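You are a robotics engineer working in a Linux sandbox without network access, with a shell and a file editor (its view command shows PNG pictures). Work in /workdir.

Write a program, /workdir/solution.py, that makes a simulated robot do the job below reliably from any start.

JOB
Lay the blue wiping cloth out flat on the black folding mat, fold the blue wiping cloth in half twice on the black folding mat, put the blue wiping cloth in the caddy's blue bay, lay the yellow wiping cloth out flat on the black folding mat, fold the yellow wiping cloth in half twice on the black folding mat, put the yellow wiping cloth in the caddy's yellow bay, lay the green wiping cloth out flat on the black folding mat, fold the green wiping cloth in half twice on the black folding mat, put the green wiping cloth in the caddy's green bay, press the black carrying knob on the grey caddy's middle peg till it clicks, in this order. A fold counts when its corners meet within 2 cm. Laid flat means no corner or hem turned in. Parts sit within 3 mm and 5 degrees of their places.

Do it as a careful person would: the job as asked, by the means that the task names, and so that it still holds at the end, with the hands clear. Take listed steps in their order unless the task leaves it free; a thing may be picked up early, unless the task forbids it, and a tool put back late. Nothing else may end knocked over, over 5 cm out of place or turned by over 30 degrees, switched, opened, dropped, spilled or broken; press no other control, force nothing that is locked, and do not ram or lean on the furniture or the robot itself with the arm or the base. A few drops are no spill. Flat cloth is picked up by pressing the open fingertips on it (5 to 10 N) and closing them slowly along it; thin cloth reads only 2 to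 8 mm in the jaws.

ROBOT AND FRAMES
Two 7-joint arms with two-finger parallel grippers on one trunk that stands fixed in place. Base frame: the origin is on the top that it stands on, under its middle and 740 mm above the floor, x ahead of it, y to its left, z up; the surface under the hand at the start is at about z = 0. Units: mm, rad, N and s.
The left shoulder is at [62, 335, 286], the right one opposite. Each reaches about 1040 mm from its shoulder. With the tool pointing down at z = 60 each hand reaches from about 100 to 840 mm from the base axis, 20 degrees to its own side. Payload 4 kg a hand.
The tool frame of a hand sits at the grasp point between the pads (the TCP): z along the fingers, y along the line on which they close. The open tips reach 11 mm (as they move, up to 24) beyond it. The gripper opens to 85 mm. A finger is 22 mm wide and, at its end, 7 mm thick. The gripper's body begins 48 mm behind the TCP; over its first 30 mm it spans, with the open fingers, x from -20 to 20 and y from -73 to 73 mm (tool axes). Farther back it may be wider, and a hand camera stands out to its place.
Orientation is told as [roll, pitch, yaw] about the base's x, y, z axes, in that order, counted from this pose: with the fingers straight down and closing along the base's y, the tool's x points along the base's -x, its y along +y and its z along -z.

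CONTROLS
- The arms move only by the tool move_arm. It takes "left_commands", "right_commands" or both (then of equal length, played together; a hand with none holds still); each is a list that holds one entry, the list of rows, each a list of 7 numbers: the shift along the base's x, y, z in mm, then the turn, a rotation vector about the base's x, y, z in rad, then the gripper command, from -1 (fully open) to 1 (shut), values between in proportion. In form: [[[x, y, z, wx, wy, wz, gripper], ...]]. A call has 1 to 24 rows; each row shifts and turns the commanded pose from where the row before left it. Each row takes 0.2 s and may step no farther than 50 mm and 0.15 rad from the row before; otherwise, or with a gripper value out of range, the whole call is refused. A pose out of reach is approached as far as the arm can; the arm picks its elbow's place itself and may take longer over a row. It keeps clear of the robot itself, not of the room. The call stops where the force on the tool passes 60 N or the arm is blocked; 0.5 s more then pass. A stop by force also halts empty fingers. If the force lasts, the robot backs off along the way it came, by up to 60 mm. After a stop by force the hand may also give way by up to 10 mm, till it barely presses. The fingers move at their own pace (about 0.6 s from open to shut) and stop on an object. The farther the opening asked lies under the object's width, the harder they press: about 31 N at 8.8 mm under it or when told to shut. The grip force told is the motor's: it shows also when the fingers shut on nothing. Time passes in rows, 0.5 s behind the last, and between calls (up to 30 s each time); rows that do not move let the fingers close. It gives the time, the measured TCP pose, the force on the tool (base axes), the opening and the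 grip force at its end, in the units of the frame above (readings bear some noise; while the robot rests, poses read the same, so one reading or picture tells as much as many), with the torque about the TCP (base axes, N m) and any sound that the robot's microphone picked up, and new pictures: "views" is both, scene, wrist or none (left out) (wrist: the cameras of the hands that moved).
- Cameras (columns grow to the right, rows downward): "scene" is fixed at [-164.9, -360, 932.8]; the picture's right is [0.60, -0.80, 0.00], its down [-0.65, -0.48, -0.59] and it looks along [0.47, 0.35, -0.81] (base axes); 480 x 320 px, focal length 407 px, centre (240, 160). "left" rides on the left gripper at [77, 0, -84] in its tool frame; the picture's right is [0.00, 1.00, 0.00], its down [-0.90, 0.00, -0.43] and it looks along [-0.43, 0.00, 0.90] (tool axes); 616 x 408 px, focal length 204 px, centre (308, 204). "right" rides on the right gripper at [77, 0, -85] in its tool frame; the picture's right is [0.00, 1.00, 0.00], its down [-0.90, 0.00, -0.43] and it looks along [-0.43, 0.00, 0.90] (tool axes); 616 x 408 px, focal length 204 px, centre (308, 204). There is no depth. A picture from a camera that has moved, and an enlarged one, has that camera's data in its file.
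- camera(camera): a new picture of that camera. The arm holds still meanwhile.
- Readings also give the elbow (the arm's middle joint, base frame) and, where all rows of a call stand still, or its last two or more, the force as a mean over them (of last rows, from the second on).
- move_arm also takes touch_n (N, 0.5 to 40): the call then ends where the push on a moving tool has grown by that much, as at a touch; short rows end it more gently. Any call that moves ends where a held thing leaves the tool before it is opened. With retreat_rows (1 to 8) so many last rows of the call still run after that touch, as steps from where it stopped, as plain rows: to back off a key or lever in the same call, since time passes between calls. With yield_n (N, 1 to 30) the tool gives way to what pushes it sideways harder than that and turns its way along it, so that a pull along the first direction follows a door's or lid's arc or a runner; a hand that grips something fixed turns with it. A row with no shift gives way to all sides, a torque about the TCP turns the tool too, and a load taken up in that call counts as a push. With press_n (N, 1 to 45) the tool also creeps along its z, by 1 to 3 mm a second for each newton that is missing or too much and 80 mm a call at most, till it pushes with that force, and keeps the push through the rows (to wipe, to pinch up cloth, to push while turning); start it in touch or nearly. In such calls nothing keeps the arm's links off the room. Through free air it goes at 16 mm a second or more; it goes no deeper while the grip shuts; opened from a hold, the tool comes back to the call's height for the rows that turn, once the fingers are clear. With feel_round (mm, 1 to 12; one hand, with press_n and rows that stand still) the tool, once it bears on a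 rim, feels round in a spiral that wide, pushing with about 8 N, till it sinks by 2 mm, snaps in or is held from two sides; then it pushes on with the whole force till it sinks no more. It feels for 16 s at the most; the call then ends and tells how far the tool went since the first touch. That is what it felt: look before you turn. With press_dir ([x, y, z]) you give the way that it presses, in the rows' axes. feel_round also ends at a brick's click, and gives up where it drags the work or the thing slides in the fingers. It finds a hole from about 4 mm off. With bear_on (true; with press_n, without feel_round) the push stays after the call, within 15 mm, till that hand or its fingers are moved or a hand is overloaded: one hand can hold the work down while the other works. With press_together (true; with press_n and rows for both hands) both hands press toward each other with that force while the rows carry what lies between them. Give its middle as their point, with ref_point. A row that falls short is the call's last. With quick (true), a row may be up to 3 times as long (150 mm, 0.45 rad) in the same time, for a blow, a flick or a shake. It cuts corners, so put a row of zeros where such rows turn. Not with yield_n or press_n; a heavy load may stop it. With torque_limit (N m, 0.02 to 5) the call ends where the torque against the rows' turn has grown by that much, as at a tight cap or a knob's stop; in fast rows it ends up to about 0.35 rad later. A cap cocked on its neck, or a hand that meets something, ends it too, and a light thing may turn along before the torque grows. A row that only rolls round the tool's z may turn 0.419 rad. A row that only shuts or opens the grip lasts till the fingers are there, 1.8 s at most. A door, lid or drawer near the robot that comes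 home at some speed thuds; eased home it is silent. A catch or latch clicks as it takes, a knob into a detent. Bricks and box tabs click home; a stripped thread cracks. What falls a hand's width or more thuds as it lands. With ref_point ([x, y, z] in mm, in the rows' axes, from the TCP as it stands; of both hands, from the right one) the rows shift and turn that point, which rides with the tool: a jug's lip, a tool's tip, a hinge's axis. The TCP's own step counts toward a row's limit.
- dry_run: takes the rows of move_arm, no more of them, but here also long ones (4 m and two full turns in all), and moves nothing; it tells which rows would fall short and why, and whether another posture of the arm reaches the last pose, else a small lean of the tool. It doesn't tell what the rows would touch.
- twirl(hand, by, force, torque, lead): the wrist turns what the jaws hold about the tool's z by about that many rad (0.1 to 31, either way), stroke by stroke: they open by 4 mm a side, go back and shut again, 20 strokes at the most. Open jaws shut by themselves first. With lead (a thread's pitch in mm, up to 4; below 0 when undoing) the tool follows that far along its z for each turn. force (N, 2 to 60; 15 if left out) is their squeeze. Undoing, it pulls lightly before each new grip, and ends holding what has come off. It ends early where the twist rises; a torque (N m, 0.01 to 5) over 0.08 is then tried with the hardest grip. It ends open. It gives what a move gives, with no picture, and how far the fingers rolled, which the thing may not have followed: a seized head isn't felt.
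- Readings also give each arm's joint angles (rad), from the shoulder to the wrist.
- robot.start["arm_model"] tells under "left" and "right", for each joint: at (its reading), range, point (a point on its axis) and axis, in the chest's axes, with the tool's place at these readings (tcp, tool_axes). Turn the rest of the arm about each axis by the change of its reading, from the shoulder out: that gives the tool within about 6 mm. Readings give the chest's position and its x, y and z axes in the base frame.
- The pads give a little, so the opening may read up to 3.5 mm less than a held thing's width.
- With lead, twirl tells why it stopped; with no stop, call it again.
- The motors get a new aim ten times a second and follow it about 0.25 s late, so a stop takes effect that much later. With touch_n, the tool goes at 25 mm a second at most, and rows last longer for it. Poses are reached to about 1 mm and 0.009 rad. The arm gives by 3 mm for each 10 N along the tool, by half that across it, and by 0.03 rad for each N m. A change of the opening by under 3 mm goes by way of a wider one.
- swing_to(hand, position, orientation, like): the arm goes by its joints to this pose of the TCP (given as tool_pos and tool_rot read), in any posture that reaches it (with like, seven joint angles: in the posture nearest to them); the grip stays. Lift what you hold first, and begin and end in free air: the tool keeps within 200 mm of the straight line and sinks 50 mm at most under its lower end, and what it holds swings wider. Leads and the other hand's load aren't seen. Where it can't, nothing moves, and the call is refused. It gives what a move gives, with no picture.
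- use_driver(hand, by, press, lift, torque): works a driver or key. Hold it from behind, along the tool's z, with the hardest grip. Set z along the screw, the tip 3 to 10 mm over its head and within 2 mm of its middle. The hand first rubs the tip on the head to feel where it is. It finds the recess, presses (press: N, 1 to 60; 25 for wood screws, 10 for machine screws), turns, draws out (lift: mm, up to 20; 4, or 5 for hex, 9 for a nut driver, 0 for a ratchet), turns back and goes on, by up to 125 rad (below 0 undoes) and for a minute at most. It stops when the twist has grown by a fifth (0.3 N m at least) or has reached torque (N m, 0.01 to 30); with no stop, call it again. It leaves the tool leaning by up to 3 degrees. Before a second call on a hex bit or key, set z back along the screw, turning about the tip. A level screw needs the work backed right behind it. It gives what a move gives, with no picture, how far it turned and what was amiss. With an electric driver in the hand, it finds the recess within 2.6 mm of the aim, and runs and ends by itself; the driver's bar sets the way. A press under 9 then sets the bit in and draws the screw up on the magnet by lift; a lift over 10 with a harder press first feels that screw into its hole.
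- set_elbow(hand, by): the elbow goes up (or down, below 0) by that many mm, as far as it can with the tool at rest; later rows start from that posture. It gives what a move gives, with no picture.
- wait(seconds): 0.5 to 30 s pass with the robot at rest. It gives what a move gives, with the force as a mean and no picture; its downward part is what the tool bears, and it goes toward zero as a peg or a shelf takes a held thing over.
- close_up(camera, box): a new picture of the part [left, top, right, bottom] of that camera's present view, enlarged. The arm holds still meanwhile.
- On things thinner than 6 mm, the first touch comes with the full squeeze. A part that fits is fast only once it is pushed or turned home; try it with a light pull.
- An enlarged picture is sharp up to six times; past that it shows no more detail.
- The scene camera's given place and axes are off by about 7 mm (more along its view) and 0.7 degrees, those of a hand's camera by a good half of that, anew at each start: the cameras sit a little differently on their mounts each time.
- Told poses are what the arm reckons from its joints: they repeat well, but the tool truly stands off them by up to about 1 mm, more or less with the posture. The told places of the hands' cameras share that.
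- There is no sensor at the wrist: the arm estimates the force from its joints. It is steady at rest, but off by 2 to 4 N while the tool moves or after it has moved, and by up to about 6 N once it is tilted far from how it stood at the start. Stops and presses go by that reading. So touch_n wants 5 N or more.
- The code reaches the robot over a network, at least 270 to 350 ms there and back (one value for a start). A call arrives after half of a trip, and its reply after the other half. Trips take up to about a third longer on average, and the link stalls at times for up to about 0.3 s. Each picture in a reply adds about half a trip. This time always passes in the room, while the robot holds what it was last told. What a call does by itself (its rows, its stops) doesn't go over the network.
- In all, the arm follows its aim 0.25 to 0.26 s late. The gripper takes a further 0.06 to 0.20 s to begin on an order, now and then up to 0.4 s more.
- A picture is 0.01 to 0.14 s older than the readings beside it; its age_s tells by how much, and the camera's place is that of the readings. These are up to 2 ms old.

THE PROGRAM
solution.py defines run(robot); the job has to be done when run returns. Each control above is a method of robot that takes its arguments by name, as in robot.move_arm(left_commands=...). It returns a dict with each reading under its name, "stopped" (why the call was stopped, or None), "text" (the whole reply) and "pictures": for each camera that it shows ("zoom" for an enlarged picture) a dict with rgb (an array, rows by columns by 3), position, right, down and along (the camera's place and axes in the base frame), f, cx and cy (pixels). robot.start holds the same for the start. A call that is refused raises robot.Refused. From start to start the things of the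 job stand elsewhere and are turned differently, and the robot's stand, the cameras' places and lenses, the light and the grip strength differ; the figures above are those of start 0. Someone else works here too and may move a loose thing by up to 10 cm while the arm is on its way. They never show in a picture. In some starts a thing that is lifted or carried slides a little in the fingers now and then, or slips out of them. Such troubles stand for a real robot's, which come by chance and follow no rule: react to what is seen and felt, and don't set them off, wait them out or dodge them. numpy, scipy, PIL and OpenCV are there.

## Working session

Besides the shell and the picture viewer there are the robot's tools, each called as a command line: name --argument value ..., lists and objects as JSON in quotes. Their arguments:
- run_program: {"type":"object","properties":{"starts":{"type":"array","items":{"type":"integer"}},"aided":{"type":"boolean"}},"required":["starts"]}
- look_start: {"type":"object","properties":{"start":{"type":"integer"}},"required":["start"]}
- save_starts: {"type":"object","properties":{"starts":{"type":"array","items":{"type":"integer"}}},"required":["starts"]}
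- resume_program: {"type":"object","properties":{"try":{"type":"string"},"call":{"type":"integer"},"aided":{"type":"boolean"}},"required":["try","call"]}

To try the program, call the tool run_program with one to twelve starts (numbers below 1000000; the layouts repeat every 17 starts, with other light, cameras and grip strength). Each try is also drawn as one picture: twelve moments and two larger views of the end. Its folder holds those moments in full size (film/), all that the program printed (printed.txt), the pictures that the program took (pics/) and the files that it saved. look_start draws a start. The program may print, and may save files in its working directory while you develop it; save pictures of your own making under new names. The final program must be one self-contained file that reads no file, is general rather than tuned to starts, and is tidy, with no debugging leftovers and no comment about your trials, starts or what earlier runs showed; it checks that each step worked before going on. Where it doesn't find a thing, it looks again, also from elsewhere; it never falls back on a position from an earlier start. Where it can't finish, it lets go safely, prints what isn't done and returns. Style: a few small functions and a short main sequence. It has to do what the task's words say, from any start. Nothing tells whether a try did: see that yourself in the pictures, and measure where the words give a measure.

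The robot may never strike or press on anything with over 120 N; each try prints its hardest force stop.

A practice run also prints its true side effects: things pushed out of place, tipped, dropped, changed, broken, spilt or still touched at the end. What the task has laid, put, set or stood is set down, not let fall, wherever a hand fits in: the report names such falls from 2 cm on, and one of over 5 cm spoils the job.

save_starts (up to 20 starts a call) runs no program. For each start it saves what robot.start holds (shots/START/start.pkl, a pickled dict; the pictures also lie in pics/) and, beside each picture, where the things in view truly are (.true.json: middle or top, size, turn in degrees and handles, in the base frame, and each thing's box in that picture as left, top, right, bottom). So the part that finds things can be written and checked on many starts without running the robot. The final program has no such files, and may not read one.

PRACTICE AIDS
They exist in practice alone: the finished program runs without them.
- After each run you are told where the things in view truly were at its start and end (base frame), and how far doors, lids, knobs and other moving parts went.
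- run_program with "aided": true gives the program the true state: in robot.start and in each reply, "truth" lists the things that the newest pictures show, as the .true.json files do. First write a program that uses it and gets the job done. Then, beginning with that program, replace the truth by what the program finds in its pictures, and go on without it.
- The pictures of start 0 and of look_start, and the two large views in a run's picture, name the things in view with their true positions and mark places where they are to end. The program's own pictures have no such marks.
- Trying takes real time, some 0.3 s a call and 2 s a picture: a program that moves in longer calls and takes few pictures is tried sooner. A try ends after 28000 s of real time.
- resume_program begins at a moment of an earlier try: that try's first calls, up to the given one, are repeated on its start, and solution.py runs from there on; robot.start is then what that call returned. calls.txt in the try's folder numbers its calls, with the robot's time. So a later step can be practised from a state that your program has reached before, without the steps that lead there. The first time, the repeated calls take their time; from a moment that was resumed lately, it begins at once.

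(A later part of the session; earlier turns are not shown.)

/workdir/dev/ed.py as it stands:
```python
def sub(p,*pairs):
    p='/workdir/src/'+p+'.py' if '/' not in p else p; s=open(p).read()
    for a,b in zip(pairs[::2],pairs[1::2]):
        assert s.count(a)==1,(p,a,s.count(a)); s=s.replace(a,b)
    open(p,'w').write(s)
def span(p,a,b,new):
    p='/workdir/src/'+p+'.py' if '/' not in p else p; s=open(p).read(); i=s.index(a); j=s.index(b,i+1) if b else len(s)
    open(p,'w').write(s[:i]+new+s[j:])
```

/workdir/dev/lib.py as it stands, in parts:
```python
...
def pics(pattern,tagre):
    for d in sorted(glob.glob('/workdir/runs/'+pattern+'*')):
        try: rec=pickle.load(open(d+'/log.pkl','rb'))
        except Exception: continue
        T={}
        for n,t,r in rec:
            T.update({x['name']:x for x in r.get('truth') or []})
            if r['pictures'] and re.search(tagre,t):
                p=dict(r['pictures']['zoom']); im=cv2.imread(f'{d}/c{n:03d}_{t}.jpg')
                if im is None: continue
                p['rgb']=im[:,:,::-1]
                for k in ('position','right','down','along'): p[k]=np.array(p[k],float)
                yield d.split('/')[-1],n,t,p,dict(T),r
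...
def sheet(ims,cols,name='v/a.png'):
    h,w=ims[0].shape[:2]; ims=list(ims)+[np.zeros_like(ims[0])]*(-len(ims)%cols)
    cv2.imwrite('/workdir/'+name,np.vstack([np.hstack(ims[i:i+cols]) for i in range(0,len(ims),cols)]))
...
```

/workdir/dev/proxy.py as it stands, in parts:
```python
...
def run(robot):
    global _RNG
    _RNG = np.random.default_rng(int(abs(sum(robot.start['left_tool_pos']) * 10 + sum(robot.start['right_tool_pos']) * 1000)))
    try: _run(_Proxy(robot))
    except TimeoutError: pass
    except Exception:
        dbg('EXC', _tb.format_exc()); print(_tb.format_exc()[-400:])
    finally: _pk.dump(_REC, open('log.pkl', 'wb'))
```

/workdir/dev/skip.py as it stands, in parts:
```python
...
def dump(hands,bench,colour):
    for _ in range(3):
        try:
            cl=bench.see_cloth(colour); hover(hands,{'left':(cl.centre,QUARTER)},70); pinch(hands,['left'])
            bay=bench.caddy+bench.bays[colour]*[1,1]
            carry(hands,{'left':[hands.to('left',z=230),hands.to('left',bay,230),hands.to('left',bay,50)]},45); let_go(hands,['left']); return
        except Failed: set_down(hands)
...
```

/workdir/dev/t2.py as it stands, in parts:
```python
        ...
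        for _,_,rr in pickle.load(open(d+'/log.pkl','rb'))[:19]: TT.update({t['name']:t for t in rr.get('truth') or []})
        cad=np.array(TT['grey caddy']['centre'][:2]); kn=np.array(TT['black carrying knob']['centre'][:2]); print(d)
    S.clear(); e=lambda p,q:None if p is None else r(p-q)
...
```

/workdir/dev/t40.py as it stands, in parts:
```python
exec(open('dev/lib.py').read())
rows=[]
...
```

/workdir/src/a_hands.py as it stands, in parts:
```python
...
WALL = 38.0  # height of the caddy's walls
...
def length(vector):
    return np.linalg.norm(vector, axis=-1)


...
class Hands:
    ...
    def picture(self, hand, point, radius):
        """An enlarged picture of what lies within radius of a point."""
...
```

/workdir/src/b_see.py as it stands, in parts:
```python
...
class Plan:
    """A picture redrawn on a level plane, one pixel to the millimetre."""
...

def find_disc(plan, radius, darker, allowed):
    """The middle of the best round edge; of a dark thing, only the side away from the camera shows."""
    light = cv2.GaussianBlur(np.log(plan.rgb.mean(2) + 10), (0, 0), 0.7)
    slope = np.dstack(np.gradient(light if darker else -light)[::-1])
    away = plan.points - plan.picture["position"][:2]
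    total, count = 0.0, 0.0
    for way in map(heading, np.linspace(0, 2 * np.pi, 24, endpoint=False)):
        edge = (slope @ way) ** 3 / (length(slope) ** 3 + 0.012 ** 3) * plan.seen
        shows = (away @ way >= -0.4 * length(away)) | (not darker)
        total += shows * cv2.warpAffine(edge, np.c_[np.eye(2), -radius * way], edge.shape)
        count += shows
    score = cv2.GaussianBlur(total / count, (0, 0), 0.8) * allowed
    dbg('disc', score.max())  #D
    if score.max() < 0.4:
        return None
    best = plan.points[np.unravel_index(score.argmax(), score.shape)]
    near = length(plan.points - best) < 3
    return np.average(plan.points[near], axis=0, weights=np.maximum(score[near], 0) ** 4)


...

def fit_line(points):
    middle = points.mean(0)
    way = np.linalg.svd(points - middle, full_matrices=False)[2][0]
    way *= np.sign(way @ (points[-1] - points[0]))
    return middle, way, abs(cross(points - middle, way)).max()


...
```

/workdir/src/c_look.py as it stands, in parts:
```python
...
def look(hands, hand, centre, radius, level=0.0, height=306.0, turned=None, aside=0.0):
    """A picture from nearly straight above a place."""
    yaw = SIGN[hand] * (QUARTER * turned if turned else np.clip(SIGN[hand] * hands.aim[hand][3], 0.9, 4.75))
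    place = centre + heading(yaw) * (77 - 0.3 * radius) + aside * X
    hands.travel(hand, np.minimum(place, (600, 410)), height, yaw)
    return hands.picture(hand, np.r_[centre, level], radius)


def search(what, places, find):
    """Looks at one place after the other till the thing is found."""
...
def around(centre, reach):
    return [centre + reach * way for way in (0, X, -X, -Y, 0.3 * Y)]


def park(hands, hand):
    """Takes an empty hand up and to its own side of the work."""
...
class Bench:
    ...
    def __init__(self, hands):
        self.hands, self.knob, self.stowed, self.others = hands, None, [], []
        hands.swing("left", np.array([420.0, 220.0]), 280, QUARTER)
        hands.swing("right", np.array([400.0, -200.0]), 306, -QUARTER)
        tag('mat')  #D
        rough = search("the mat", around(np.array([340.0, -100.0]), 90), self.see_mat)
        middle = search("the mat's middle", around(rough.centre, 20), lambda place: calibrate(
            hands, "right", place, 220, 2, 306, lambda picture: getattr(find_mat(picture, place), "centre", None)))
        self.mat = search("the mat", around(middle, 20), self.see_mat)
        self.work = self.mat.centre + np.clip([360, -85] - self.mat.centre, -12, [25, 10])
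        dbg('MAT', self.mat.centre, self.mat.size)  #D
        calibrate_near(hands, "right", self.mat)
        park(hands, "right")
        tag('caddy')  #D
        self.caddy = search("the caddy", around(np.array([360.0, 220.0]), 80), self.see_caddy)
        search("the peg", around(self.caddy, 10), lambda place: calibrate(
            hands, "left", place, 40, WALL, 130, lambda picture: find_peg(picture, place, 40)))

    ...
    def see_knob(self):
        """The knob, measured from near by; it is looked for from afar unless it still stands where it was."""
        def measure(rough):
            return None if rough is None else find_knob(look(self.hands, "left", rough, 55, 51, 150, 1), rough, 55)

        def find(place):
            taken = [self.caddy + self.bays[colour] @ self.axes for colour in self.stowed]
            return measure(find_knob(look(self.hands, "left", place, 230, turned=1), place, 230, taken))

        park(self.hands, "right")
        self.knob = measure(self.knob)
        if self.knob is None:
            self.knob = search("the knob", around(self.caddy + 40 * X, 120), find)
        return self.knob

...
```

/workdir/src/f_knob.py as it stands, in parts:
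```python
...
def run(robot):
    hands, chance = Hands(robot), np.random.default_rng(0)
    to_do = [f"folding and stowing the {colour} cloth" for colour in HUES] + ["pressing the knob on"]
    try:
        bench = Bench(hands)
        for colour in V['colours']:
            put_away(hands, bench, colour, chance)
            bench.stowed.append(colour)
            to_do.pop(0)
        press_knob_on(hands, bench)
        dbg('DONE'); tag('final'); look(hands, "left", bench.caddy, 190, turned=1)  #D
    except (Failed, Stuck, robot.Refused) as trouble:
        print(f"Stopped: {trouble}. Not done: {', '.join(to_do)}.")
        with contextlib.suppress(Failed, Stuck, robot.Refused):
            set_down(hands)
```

View /workdir/v/a.png

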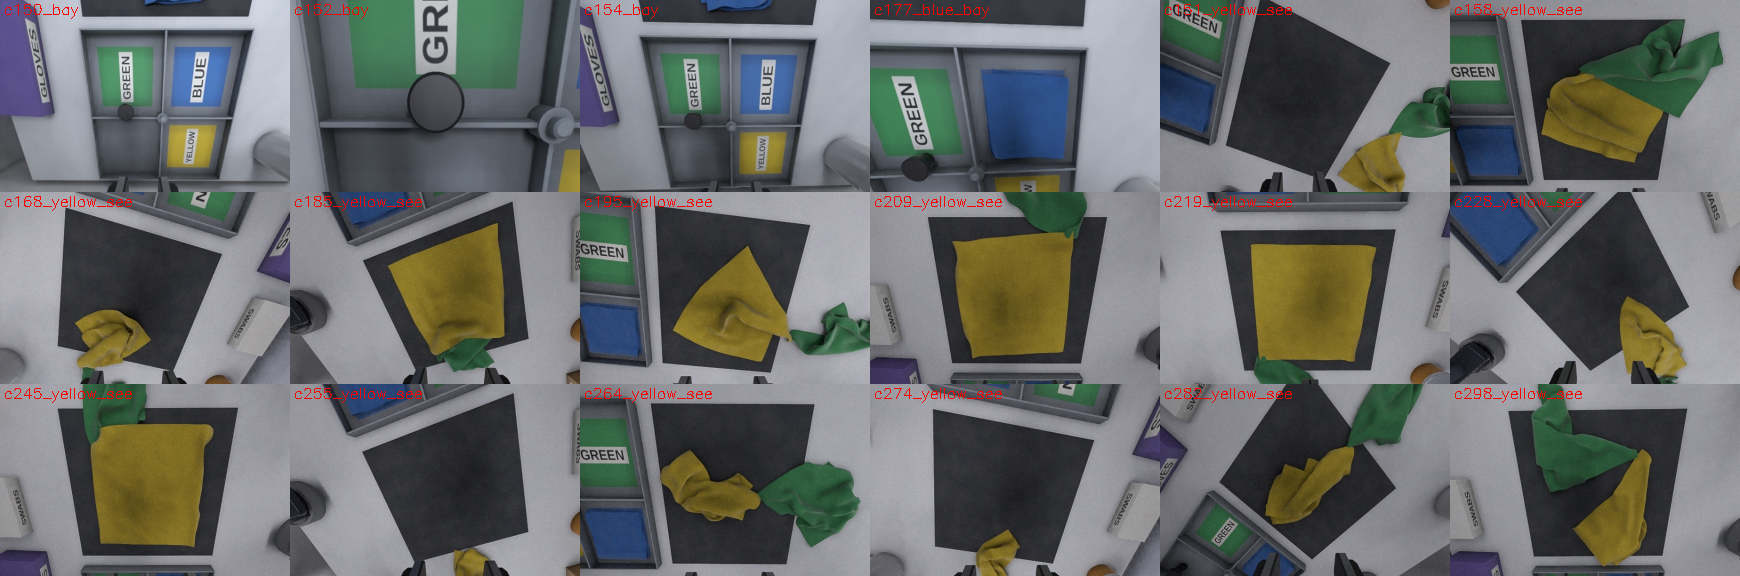

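```bash
cd /workdir; cat > dev/t44.py <<'E'
exec(open('dev/lib.py').read())
D=[]
for pat in ('07','08','09','10'):
  for d,n,t,p,T,r in pics(pat,'^(bay|knob)$'):
    k=T.get('black carrying knob')
    if not k: continue
    c=np.array(k['centre'][:2],float); near=p['position'][2]<300
    aim=np.array(r['left_tool_pos'][:2])-(0,77-.3*(55 if near else 230))
    D.append((d,n,near,p,c,aim))
pickle.dump(D,open('v/knobs.pkl','wb')); print(len(D),sum(x[2] for x in D))
ims=[];seen=set()
for d,n,near,p,c,aim in D:
    key=(d.split('start')[1],length(c-aim)>30)
    if near and key not in seen and (int(key[0])>50 or key[1] or int(key[0])%17 in (3,8,14)):
        seen.add(key); pl=Plan(p,aim,55,z=51); im=cv2.resize(np.uint8(np.clip(pl.rgb[:,:,::-1]*1.6,0,255)),None,fx=1.4,fy=1.4)
        cv2.putText(im,key[0]+('X' if key[1] else ''),(2,14),0,.5,(0,0,255),1); ims.append(im)
print(len(ims)); sheet(ims,10)
E
python3 dev/t44.py
```

```text
Traceback (most recent call last):
  File "/workdir/dev/t44.py", line 8, in <module>
    aim=np.array(r['left_tool_pos'][:2])-(0,77-.3*(55 if near else 230))
                 ~^^^^^^^^^^^^^^^^^
KeyError: 'left_tool_pos'
```

View /workdir/v/a.png

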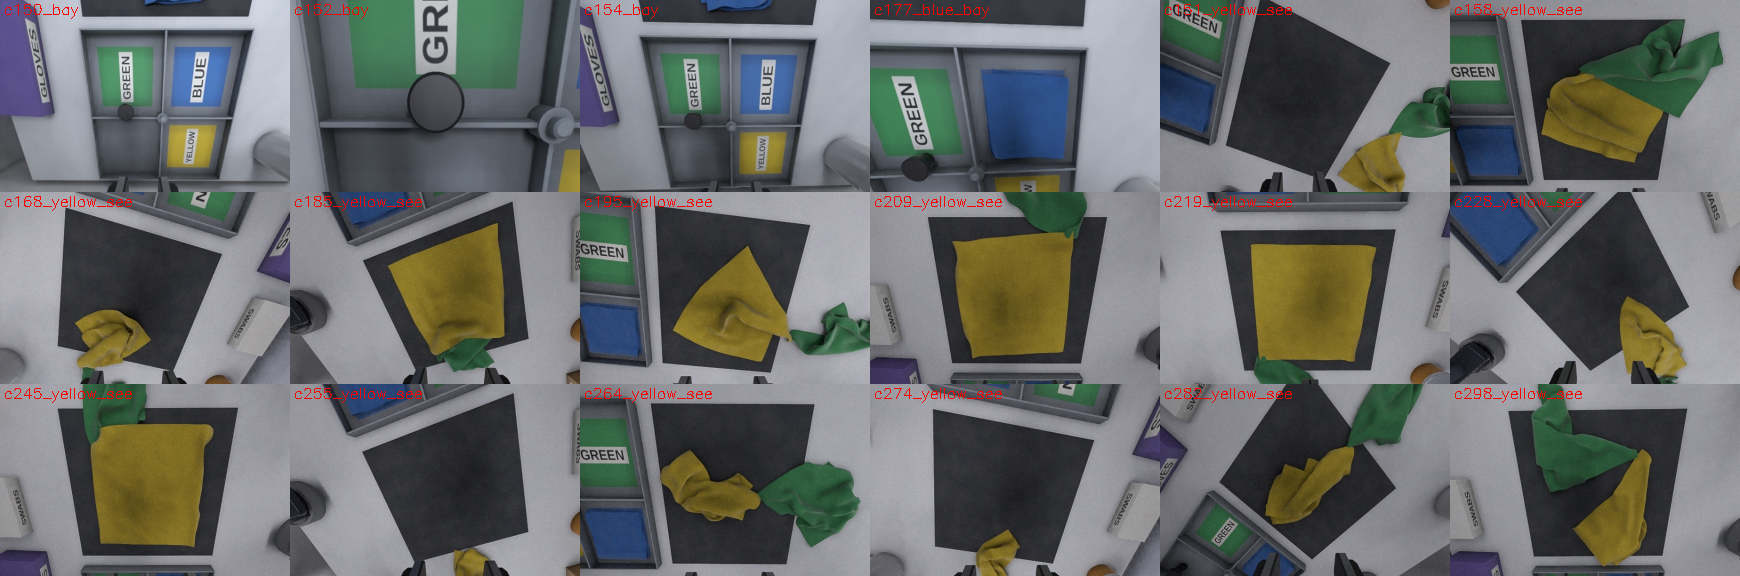

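```bash
cd /workdir; sed -i "s/    aim=np.array(r\['left_tool_pos'\].*/    aim=p['position'][:2]+(0,.3*(55 if near else 230))/" dev/t44.py; python3 dev/t44.py
```

```text
430 179
40
```

View /workdir/v/a.png

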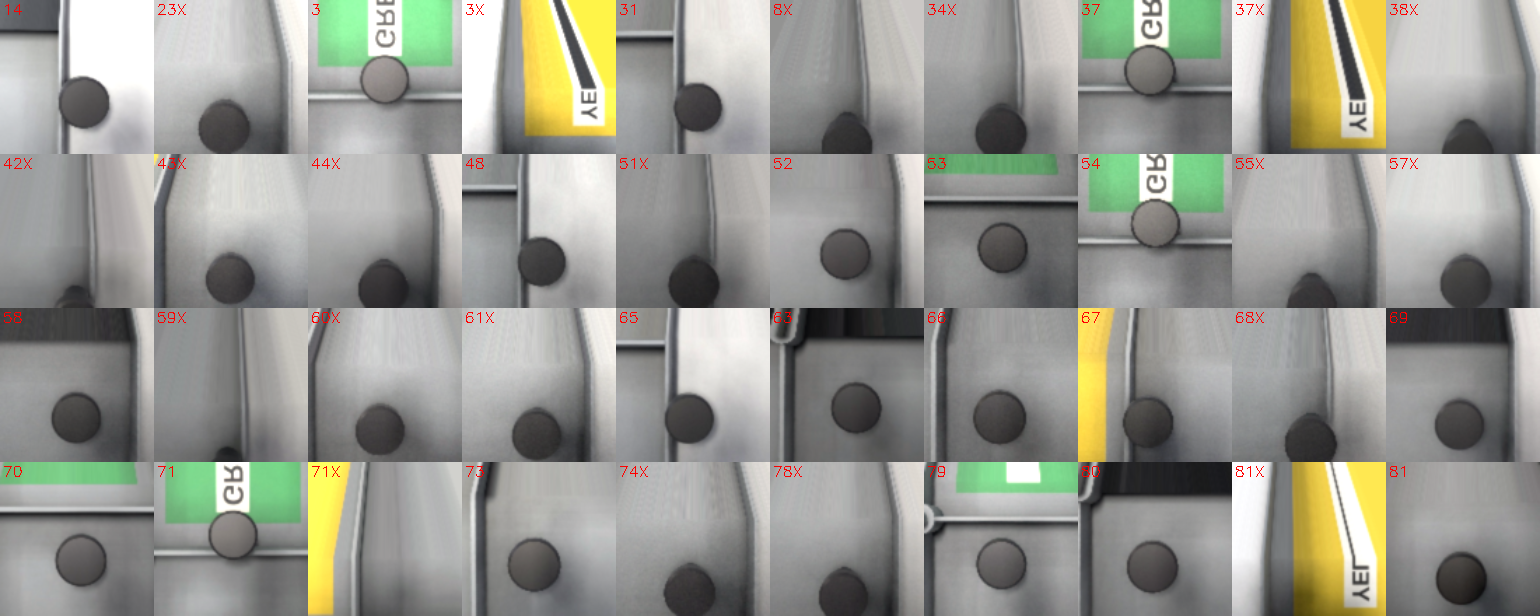

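```bash
cd /workdir; cat > dev/t45.py <<'E'
exec(open('dev/lib.py').read())
from multiprocessing import Pool
D=pickle.load(open('v/knobs.pkl','rb'))
def score(plan,radius,full,pw,k=0.012):
    light = cv2.GaussianBlur(np.log(plan.rgb.mean(2) + 10), (0, 0), 0.7)
    slope = np.dstack(np.gradient(light)[::-1]); away = plan.points - plan.picture["position"][:2]; L=length(slope); la=length(away)
    total, count = 0.0, 0.0
    for way in map(heading, np.linspace(0, 2 * np.pi, 24, endpoint=False)):
        edge = (slope @ way/(L+1e-9)) ** pw * L**3/ (L ** 3 + k ** 3) * plan.seen
        shows = (away @ way >= -0.4 * la) | full
        total += shows * cv2.warpAffine(edge, np.c_[np.eye(2), -radius * way], edge.shape); count += shows
    return cv2.GaussianBlur(total / count, (0, 0), 0.8)
VAR=[(17.7,False,3,.012),(17.7,False,11,.012),(17.7,True,11,.012),(17.7,False,11,.025),(18.5,False,11,.025),(18.5,False,11,.012),(18.5,True,11,.02)]
def one(x):
    d,n,near,p,c,aim=x; h,w=p['rgb'].shape[:2]
    ray=p['along']+p['right']*(w/2-p['cx'])/p['f']+p['down']*(h/2-p['cy'])/p['f']; aim=(p['position']+ray*(51-p['position'][2])/ray[2])[:2]
    if near: aim=c if length(aim-c)<45 else aim
    else: aim=p['position'][:2]+(0,60)
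    pl=Plan(p,aim,55 if near else 230,z=51); at=length(pl.points-c)<18; out=[]
    for v in VAR:
        s=score(pl,*v); out.append((s[at].max() if at.any() and pl.seen[at].all() else np.nan, s[length(pl.points-c)>25].max()))
    return out
D=[x for i,x in enumerate(D) if x[2] or i%3==0 or int(x[0].split('start')[1])%17==3]
R=np.array(Pool(8).map(one,D)); near=np.array([x[2] for x in D])
for m,name in((near,'near'),(~near,'far')):
    print(name,m.sum())
    for i,v in enumerate(VAR):
        t,f=R[m,i].T; print(v,'true',np.round(np.nanpercentile(t,[0,2,10,50]),2),'false',np.round(np.percentile(f,[50,90,98,100]),2),'wrong',(f>t).sum())
E
time python3 dev/t45.py
```

```text
near 179
(17.7, False, 3, 0.012) true [0.51 0.55 0.72 0.86] false [0.44 0.63 0.65 0.66] wrong 0
(17.7, False, 11, 0.012) true [0.35 0.41 0.54 0.78] false [0.29 0.43 0.46 0.48] wrong 0
(17.7, True, 11, 0.012) true [0.24 0.25 0.46 0.69] false [0.26 0.35 0.38 0.41] wrong 2
(17.7, False, 11, 0.025) true [0.34 0.4  0.53 0.77] false [0.26 0.38 0.42 0.43] wrong 0
(18.5, False, 11, 0.025) true [0.48 0.52 0.56 0.8 ] false [0.25 0.38 0.42 0.44] wrong 0
(18.5, False, 11, 0.012) true [0.49 0.53 0.57 0.83] false [0.28 0.43 0.46 0.49] wrong 0
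(18.5, True, 11, 0.02) true [0.53 0.54 0.59 0.8 ] false [0.23 0.3  0.34 0.37] wrong 0
far 112
(17.7, False, 3, 0.012) true [0.48 0.52 0.68 0.89] false [0.66 0.7  0.71 0.72] wrong 8
(17.7, False, 11, 0.012) true [0.36 0.41 0.57 0.8 ] false [0.44 0.47 0.5  0.52] wrong 3
(17.7, True, 11, 0.012) true [0.25 0.29 0.41 0.54] false [0.37 0.41 0.45 0.46] wrong 7
(17.7, False, 11, 0.025) true [0.33 0.36 0.55 0.78] false [0.4  0.43 0.45 0.48] wrong 3
(18.5, False, 11, 0.025) true [0.42 0.44 0.58 0.77] false [0.4  0.43 0.45 0.48] wrong 1
(18.5, False, 11, 0.012) true [0.43 0.45 0.6  0.79] false [0.44 0.48 0.5  0.53] wrong 2
(18.5, True, 11, 0.02) true [0.3  0.36 0.41 0.59] false [0.32 0.34 0.36 0.39] wrong 1
real	3m39.855s
user	7m7.238s
sys	0m2.425s
```

```bash
cd /workdir; python3 - <<'E'
exec(open('dev/ed.py').read())
span('b_see','def find_disc','def fit_line','''def find_disc(plan, radius, polarity, least):
    """The middle of the best round edge that is lighter outside (polarity 1) or inside (-1)."""
    light = cv2.GaussianBlur(np.log(plan.rgb.mean(2) + 10), (0, 0), 0.7)
    slope = np.dstack(np.gradient(polarity * light)[::-1])
    steepness = length(slope) + 1e-9
    strength, score = plan.seen / (1 + (0.02 / steepness) ** 3), 0.0
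    for way in map(heading, np.linspace(0, 2 * np.pi, 24, endpoint=False)):
        edge = strength * np.maximum(slope @ way / steepness, 0) ** 11
        score += cv2.warpAffine(edge, np.c_[np.eye(2), -radius * way], edge.shape) / 24
    score = cv2.GaussianBlur(score, (0, 0), 0.8)
    dbg('disc', score.max())  #D
    if score.max() < least:
        return None
    best = plan.points[np.unravel_index(score.argmax(), score.shape)]
    near = length(plan.points - best) < 3
    return np.average(plan.points[near], axis=0, weights=score[near] ** 4)


def find_knob(picture, centre, half, least):
    return find_disc(Plan(picture, centre, half, z=51), 18.5, 1, least)


def find_peg(picture, centre, half):
    return find_disc(Plan(picture, centre, half, z=WALL), 11.6, -1, 0.3)


''')
sub('b_see','np.maximum(slope @ way / steepness, 0) ** 11','(slope @ way / steepness) ** 11','weights=score[near] ** 4','weights=np.maximum(score[near], 0) ** 4')
span('c_look','        def measure(rough)','        park(self.hands, "right")\n        self.knob','''        def measure(rough):
            if rough is not None:
                return find_knob(look(self.hands, "left", rough, 55, 51, 150, 1), rough, 55, 0.43)

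        def find(place):
            return measure(find_knob(look(self.hands, "left", place, 230, turned=1), place, 230, 0.2))

''')
sub('c_look','self.hands, self.knob, self.stowed, self.others = hands, None, [], []','self.hands, self.knob, self.others = hands, None, {}',
'self.knob = search("the knob", around(self.caddy + 40 * X, 120), find)','self.knob = search("the knob", around(self.caddy + 40 * X, 120) + around(self.caddy + 80, 60), find)')
sub('f_knob','            bench.stowed.append(colour)\n','')
E
cat > dev/t46.py <<'E'
exec(open('dev/lib.py').read())
O={}; exec(''.join(open(f).read() for f in sorted(glob.glob('src_bak_0810/[a-z]_*.py'))),O); S=[]
def dbg(*a): S.append(a[1])
O['dbg']=lambda *a:None
def aim_of(p,z):
    h,w=p['rgb'].shape[:2]; ray=p['along']+p['right']*(w/2-p['cx'])/p['f']+p['down']*(h/2-p['cy'])/p['f']; return (p['position']+ray*(z-p['position'][2])/ray[2])[:2]
R=[]
for d,n,near,p,c,_ in pickle.load(open('v/knobs.pkl','rb')):
    if near and length(aim_of(p,51)-c)<45:
        a,b=find_knob(p,c,55,.43),O['find_knob'](p,c,55)
        if a is None or b is None: print(d,n,a,b)
        else: R.append((*(a-b),S[-1]))
print(len(R),np.round(np.percentile(R,[0,5,50,95,100],axis=0),2))
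R=[]
for pat in('09','10'):
  for d,n,t,p,T,r in pics(pat,'^(caddy|peg)$'):
    if p['position'][2]<300:
        c=np.array(T['grey caddy']['centre'][:2],float); a,b=find_peg(p,c,45),O['find_peg'](p,c,45)
        if a is None or b is None or length(a-b)>1: print(d,n,t,a,b,S[-1])
        else: R.append((*(a-b),S[-1]))
print(len(R),np.round(np.percentile(R,[0,5,50,95,100],axis=0),2))
E
time python3 dev/t46.py
```

```text
091_start37 137 [439.58541785 227.08607854] None
091_start37 141 [439.29474525 227.1617688 ] None
091_start37 145 [439.34933296 227.19510119] None
091_start37 149 [439.17557069 227.05679633] None
091_start37 309 [439.82592494 226.95498526] None
091_start37 313 [439.80297764 227.10140395] None
102_start54 220 [443.62253597 229.23010681] None
102_start54 424 [443.75296524 229.42481294] None
102_start54 430 [443.82728159 229.24415103] None
104_start71 152 [442.97317783 231.79662823] None
104_start71 294 [442.92273582 232.07990948] None
104_start71 298 [442.87171515 231.88612001] None
145 [[-4.14 -8.51  0.53]
 [-0.69 -3.98  0.58]
 [-0.03 -1.21  0.82]
 [ 0.52 -0.15  0.89]
 [ 0.69  0.46  0.91]]
295 [[-0.35 -0.41  0.5 ]
 [-0.18 -0.29  0.55]
 [-0.05 -0.1   0.61]
 [ 0.09 -0.04  0.65]
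 [ 0.26  0.04  0.68]]
real	0m31.382s
user	0m30.883s
sys	0m0.487s
```

```bash
cd /workdir && wc src/* && cat src/a_hands.py src/c_look.py
```

```text
  208  1181  9387 src/a_hands.py
  215  1322 11272 src/b_see.py
  148   845  7471 src/c_look.py
  385  2814 21630 src/d_cloth.py
  211  1570 11889 src/e_fold.py
   92   393  3674 src/f_knob.py
 1259  8125 65323 total
"""Lays out, folds and stows three wiping cloths, then presses the carrying knob onto the caddy."""
import contextlib
import itertools
import re

import cv2
import numpy as np
from scipy.ndimage import gaussian_filter1d
from scipy.signal import find_peaks
from scipy.spatial.transform import Rotation

HANDS = ("left", "right")
SIGN = {"left": 1, "right": -1}
SHOULDER = {hand: np.array([62.0, 335.0 * SIGN[hand], 286.0]) for hand in HANDS}
TIP = 24.0  # from the grasp point to the shut fingertips
WRIST = 334.0  # from the fingertips to the wrist joint
NEAREST = 256.0  # how near the wrist can come to its shoulder
UPPER_ARM, FOREARM = 465.0, 350.0  # the left upper arm may not lean back
WRIST_LIMIT = 625.0, 298.0  # a wrist farther ahead or farther left brings the arm to a wall of the room
CAMERA = np.array([-77.0, 0.0, 109.0])  # a hand's camera from its fingertips, at yaw 0
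CAMERA_AXES = np.array([[0, 1, 0], [0.903, 0, 0.43], [0.43, 0, -0.903]])
SIDE = 245.0  # of a cloth
FOLD_LINE = 395.0  # how far ahead a fold must lie for both hands to lean over it
WALL = 38.0  # height of the caddy's walls
HUES = {"blue": (195, 240), "yellow": (40, 70), "green": (105, 165)}
X, Y = np.eye(2)
QUARTER = np.pi / 2


class Failed(Exception):
    """A step could not be done."""


class Missed(Failed):
    """The fingers did not get or keep their hold."""


class Stuck(Exception):
    """The arms keep meeting a force, so that it is not safe to go on."""


def length(vector):
    return np.linalg.norm(vector, axis=-1)


def unit(vector):
    return vector / max(length(vector), 1e-9)


def cross(a, b):
    return a[..., 0] * b[..., 1] - a[..., 1] * b[..., 0]


def across(vector):
    return np.array([-vector[1], vector[0]])


def bearing(vector):
    return np.arctan2(vector[1], vector[0])


def heading(angle):
    return np.array([np.cos(angle), np.sin(angle)])


# ---------------------------------------------------------------- moving
# A pose is [x, y, z of the fingertips, yaw, lean along x, lean along y, gap between the fingers].

def attitude(pose):
    return Rotation.from_rotvec([pose[5], -pose[4], 0]) * Rotation.from_euler("z", pose[3])


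def behind(pose, distance):
    """The point on the tool's axis that far behind the fingertips."""
    return pose[:3] + attitude(pose).apply([0, 0, distance])


def shortening(gap):
    """How much shorter the open fingers are than the shut ones."""
    return 13.5 * (gap / 85) ** 2.7


def within_reach(hand, pose):
    """The pose, leaning as far as it must to keep the arm off the room's walls and the wrist off the shoulder."""
    def cramped():
        wrist = behind(pose, WRIST) - SHOULDER[hand]
        return length(wrist) < NEAREST or (hand == "left" and length(wrist - (0, 0, UPPER_ARM)) < FOREARM)

    pose = pose.copy()
    while (behind(pose, WRIST)[:2] > WRIST_LIMIT).any():
        pose[4:6] += 0.005 * (behind(pose, WRIST)[:2] > WRIST_LIMIT)
    while cramped():
        pose[4:6] += 0.005 * unit((SHOULDER[hand] - behind(pose, WRIST))[:2])
    return pose


def wrist_turn(hand, place, yaw):
    """How far the wrist is from the start of its one full turn."""
    return SIGN[hand] * (yaw - bearing(place - SHOULDER[hand][:2])) % (2 * np.pi)


def wrist_yaw(hand, place, yaw):
    """The same yaw, counted within the wrist's one full turn."""
    return bearing(place - SHOULDER[hand][:2]) + SIGN[hand] * wrist_turn(hand, place, yaw)


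class Hands:
    """Moves the hands through poses and takes pictures with their cameras."""

    def __init__(self, robot):
        self.robot, self.reading, self.clicked, self.stops = robot, robot.start, False, 0
        self.aim = {hand: np.array([0, 0, 0, 0, 0, 0, 85.0]) for hand in HANDS}
        self.aim = {hand: self.measured(hand) for hand in HANDS}
        self.camera_error = {hand: np.zeros((2, 3)) for hand in HANDS}  # as it shows from afar, and more near by

    def measured(self, hand):
        turn = Rotation.from_euler("xyz", self.reading[hand + "_tool_rot"])
        axis = turn.apply([0, 0, -1])
        lean = unit(axis[:2]) * np.arccos(min(1.0, -axis[2]))
        yaw = (Rotation.from_rotvec([-lean[1], lean[0], 0]) * turn).as_rotvec()[2]
        yaw += 2 * np.pi * np.round((self.aim[hand][3] - yaw) / (2 * np.pi))
        return np.r_[self.reading[hand + "_tool_pos"] + TIP * axis, yaw, lean, self.aim[hand][6]]

    def place(self, hand):
        return self.aim[hand][:2].copy()

    def opening(self, hand):
        return self.reading[hand + "_opening"]

    def holding(self, which):
        return all(self.opening(hand) > 0.35 and self.reading[hand + "_finger_force"] > 0.45 for hand in which)

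    def to(self, hand, place=None, z=None, yaw=None, lean=None, gap=None):
        """The hand's pose with some of its parts replaced."""
        pose = self.aim[hand].copy()
        for part, value in ((slice(0, 2), place), (2, z), (3, yaw), (slice(4, 6), lean), (6, gap)):
            if value is not None:
                pose[part] = value
        return pose

    def move(self, paths, step=45.0, least=1, **options):
        """Takes each hand through its list of poses, in rows of at most step mm."""
        fast = step > 50
        tracks = {hand: [self.measured(hand)] for hand in paths}
        for goals in zip(*paths.values()):
            legs = np.array([goal - tracks[hand][-1] for hand, goal in zip(paths, goals)])
            turn = (abs(legs[:, 3]) + length(legs[:, 4:6])).max() / (0.3 if fast else 0.11)
            count = int(np.ceil(max(least, turn, length(legs[:, :3]).max() / step)))
            for hand, goal in zip(paths, goals):
                tracks[hand] += list(np.linspace(tracks[hand][-1], goal, count + 1)[1:])
        rows = {}
        for hand, track in tracks.items():
            track = track[:1] + [within_reach(hand, pose) for pose in track[1:]]
            rows[hand + "_commands"] = [
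                np.r_[behind(b, TIP) - behind(a, TIP), (attitude(b) * attitude(a).inv()).as_rotvec(),
                      np.clip(1 - b[6] / 42.5, -1, 1)].tolist() for a, b in zip(track, track[1:])]
        for first in range(0, len(track) - 1, 24):
            part = {name: [every[first:first + 24]] for name, every in rows.items()}
            self.reading = self.robot.move_arm(**part, **options, **({"quick": True} if fast else {}))
            self.clicked |= bool(re.search(r"heard:.*(snap|click)", self.reading["text"]))
            if self.reading["stopped"]:
                break
        arrived = True
        for hand in paths:
            self.aim[hand] = paths[hand][-1].copy()
            reached = self.measured(hand)[:3]
            if "press_n" in options or self.reading["stopped"] or length(reached - self.aim[hand][:3]) > 12:
                self.aim[hand][:3], arrived = reached, False
        if self.reading["stopped"] and not options and "left the tool" not in self.reading["stopped"]:
            self.aim.update({hand: self.measured(hand) for hand in paths})
            self.stops += 1
            raise (Failed if self.stops < 4 else Stuck)(f"a move was stopped: {self.reading['stopped']}")
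        return arrived

    def swing(self, hand, place, z, yaw):
        """Goes there by the joints, with the elbow up."""
        like = [-SIGN[hand] * bearing(place - SHOULDER[hand][:2]), 0.4, 0, 1.6, 0, 1.2,
                np.pi - wrist_turn(hand, place, yaw)]
        goal = self.to(hand, place, z, wrist_yaw(hand, place, yaw), lean=0)
        pose = within_reach(hand, goal)
        self.reading = self.robot.swing_to(hand=hand, position=behind(pose, TIP).tolist(),
                                           orientation=attitude(pose).as_euler("xyz").tolist(),
                                           like=[float(angle) for angle in like])
        self.aim[hand] = goal

    def travel(self, hand, place, z, yaw, gap=None, lean=0):
        """Takes a hand there, by its joints if it has far to turn or its elbow has sunk."""
        yaw, joints = wrist_yaw(hand, place, yaw), self.reading[hand + "_joint angles"]
        roll = np.pi - wrist_turn(hand, place, yaw) - joints[6]
        toward_wall = hand == "left" and roll > 1 and place[1] > 100
        sunk = abs(joints[4]) > 0.45 or abs(joints[2]) > 1.2 or (hand == "left" and joints[2] < -0.4)
        if abs(yaw - self.aim[hand][3]) > 1.2 or abs(roll) > 2 or toward_wall or sunk:
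            self.swing(hand, place, max(z, 150), yaw)
        goal = self.to(hand, place, z, yaw, lean, gap)
        if not np.allclose(goal, self.aim[hand]):
            self.move({hand: [goal]}, step=80 if max(place[1], self.aim[hand][1]) < 330 else 30)

    def picture(self, hand, point, radius):
        """An enlarged picture of what lies within radius of a point."""
        pose = self.measured(hand)
        square = point + radius * np.array([[1, 1, 0], [1, -1, 0], [-1, 1, 0], [-1, -1, 0]])
        rays = (attitude(pose).inv().apply(square - pose[:3]) - CAMERA) @ CAMERA_AXES.T
        pixels = np.clip((308, 204) + 204 * rays[:, :2] / np.maximum(rays[:, 2:], 1), 0, (616, 408))
        box = [int(edge) for edge in np.r_[pixels.min(0), pixels.max(0)]]
        picture = dict(self.robot.close_up(camera=hand, box=box)["pictures"]["zoom"])
        error = (1, np.interp(pose[2], (80, 306), (1, 0))) @ self.camera_error[hand]
        picture["position"] = picture["position"] - attitude(pose).apply(error)
        return picture


# ---------------------------------------------------------------- looking about

def look(hands, hand, centre, radius, level=0.0, height=306.0, turned=None, aside=0.0):
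    """A picture from nearly straight above a place."""
    yaw = SIGN[hand] * (QUARTER * turned if turned else np.clip(SIGN[hand] * hands.aim[hand][3], 0.9, 4.75))
    place = centre + heading(yaw) * (77 - 0.3 * radius) + aside * X
    hands.travel(hand, np.minimum(place, (600, 410)), height, yaw)
    return hands.picture(hand, np.r_[centre, level], radius)


def search(what, places, find):
    """Looks at one place after the other till the thing is found."""
    for place in places:
        found = find(np.array(place, float))
        if found is not None:
            return found
    raise Failed(f"{what} was not found")


def around(centre, reach):
    return [centre + reach * way for way in (0, X, -X, -Y, 0.3 * Y)]


def park(hands, hand):
    """Takes an empty hand up and to its own side of the work."""
    place, shoulder = np.array([420.0, 200.0 if hand == "left" else -400.0]), SHOULDER[hand][:2]
    if hands.aim[hand][2] < 100:
        hands.move({hand: [hands.to(hand, z=110)]})
    if length(hands.place("left") - hands.place("right")) < 190:
        hands.move({hand: [hands.to(hand, hands.place(hand) + 130 * SIGN[hand] * Y)]})
    if SIGN[hand] * (place - hands.place(hand))[1] > 1:
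        yaw = hands.aim[hand][3] + bearing(place - shoulder) - bearing(hands.place(hand) - shoulder)
        hands.travel(hand, place, 200, yaw)


def calibrate(hands, hand, centre, radius, level, height, find):
    """Sees one thing from three poses, which tells how the camera sits on the hand."""
    terms, places = [], []
    for turned, aside in ((3, 0), (1, 0.35 * height), (1, -0.35 * height)):
        picture = look(hands, hand, centre, radius, level, height, turned, aside)
        found, eye = find(picture), picture["position"]
        if found is None:
            return None
        slope = (found - eye[:2]) / (eye[2] - level)
        terms.append(np.c_[np.eye(2), np.c_[np.eye(2), slope] @ attitude(hands.measured(hand)).as_matrix()])
        places.append(found)
    solution = np.linalg.lstsq(np.vstack(terms), np.concatenate(places), rcond=None)[0]
    dbg('CALIB', hand, np.round(solution, 1).tolist().__str__())  #D
    if length(solution[2:]) > 30:
        return None
    hands.camera_error[hand][0] += solution[2:]
    return solution[:2]


def calibrate_near(hands, hand, mat):
    """Sees a corner of the mat from near by, where a camera that sits askew errs otherwise than from afar."""
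    corner = mat.centre + mat.size / 2 @ mat.axes
    plan = Plan(look(hands, hand, corner, 22, 2, 80, 1), corner, 22, z=2)
    for ring in plan.outlines(plan.dark(), 100)[:1]:
        miss = ring.max(0) - corner
        dbg('NEAR', miss, corner)  #D
        if length(miss) < 10:
            hands.camera_error[hand][1] += attitude(hands.measured(hand)).inv().apply([*miss, 0])


class Bench:
    """Where the mat and the caddy stand."""

    def __init__(self, hands):
        self.hands, self.knob, self.others = hands, None, {}
        hands.swing("left", np.array([420.0, 220.0]), 280, QUARTER)
        hands.swing("right", np.array([400.0, -200.0]), 306, -QUARTER)
        tag('mat')  #D
        rough = search("the mat", around(np.array([340.0, -100.0]), 90), self.see_mat)
        middle = search("the mat's middle", around(rough.centre, 20), lambda place: calibrate(
            hands, "right", place, 220, 2, 306, lambda picture: getattr(find_mat(picture, place), "centre", None)))
        self.mat = search("the mat", around(middle, 20), self.see_mat)
        self.work = self.mat.centre + np.clip([360, -85] - self.mat.centre, -12, [25, 10])
        dbg('MAT', self.mat.centre, self.mat.size)  #D
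        calibrate_near(hands, "right", self.mat)
        park(hands, "right")
        tag('caddy')  #D
        self.caddy = search("the caddy", around(np.array([360.0, 220.0]), 80), self.see_caddy)
        search("the peg", around(self.caddy, 10), lambda place: calibrate(
            hands, "left", place, 40, WALL, 130, lambda picture: find_peg(picture, place, 40)))

    def straddles(self, place, way):
        """Whether fingers that close across this way would jam the cloth against the mat's edge."""
        return self.mat.holds(place + 28 * across(way)) != self.mat.holds(place - 28 * across(way))

    def see_mat(self, place):
        return find_mat(look(self.hands, "right", place, 240, turned=1), place)

    def see_caddy(self, place):
        """The caddy's middle, which lies between the two bays that are farthest apart."""
        plan = Plan(look(self.hands, "left", place, 240, turned=1), place)
        labels = [find_label(plan, colour) for colour in HUES]
        if None in labels:
            return None
        pairs = itertools.combinations([label.centre for label in labels], 2)
        middle = np.mean(max(pairs, key=lambda pair: length(pair[0] - pair[1])), axis=0)
        self.bays = {colour: label.axes @ (label.centre - middle) for colour, label in zip(HUES, labels)}
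        self.axes = labels[0].axes
        return middle

    def see_bay(self, colour, places, height=306.0):
        """A bay's label, which also tells where the caddy stands by now."""
        label = search(f"the {colour} bay", places, lambda place: find_label(
            Plan(look(self.hands, "left", place, 220, height=height, turned=1), place), colour))
        self.caddy, self.axes = label.centre - self.bays[colour] @ label.axes, label.axes
        return label

    def see_knob(self):
        """The knob, measured from near by; it is looked for from afar unless it still stands where it was."""
        def measure(rough):
            if rough is not None:
                return find_knob(look(self.hands, "left", rough, 55, 51, 150, 1), rough, 55, 0.43)

        def find(place):
            return measure(find_knob(look(self.hands, "left", place, 230, turned=1), place, 230, 0.2))

        park(self.hands, "right")
        self.knob = measure(self.knob)
        if self.knob is None:
            self.knob = search("the knob", around(self.caddy + 40 * X, 120) + around(self.caddy + 80, 60), find)
        return self.knob

    def see_peg(self):
        self.caddy = search("the peg", around(self.caddy, 70), lambda place: find_peg(
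            look(self.hands, "left", place, 50, WALL, 130, 1), place, 50))
        return self.caddy

    def see_cloth(self, colour, place=None, radius=200):
        """The cloth, wherever it lies outside the caddy; the other cloths in view are noted."""
        def find(place, radius=240, again=True):
            plan = Plan(look(self.hands, "right", place, radius), place, radius + 20)
            outside = abs(plan.points - self.caddy).max(2) > 160
            rings = plan.outlines(plan.coloured(colour) & outside, 1500)
            self.others = [Cloth(plan, ring) for other in HUES if other != colour
                           for ring in plan.outlines(plan.coloured(other) & outside, 800)]
            cloth = Cloth(plan, rings[0]) if rings else None
            return find(cloth.centre, again=False) if cloth and again and not cloth.whole else cloth

        park(self.hands, "left")
        elsewhere = around(self.mat.centre - 280 * Y, 100) + around(self.mat.centre, 100)
        return find(self.work if place is None else place, radius) or search(f"the {colour} cloth", elsewhere, find)
```

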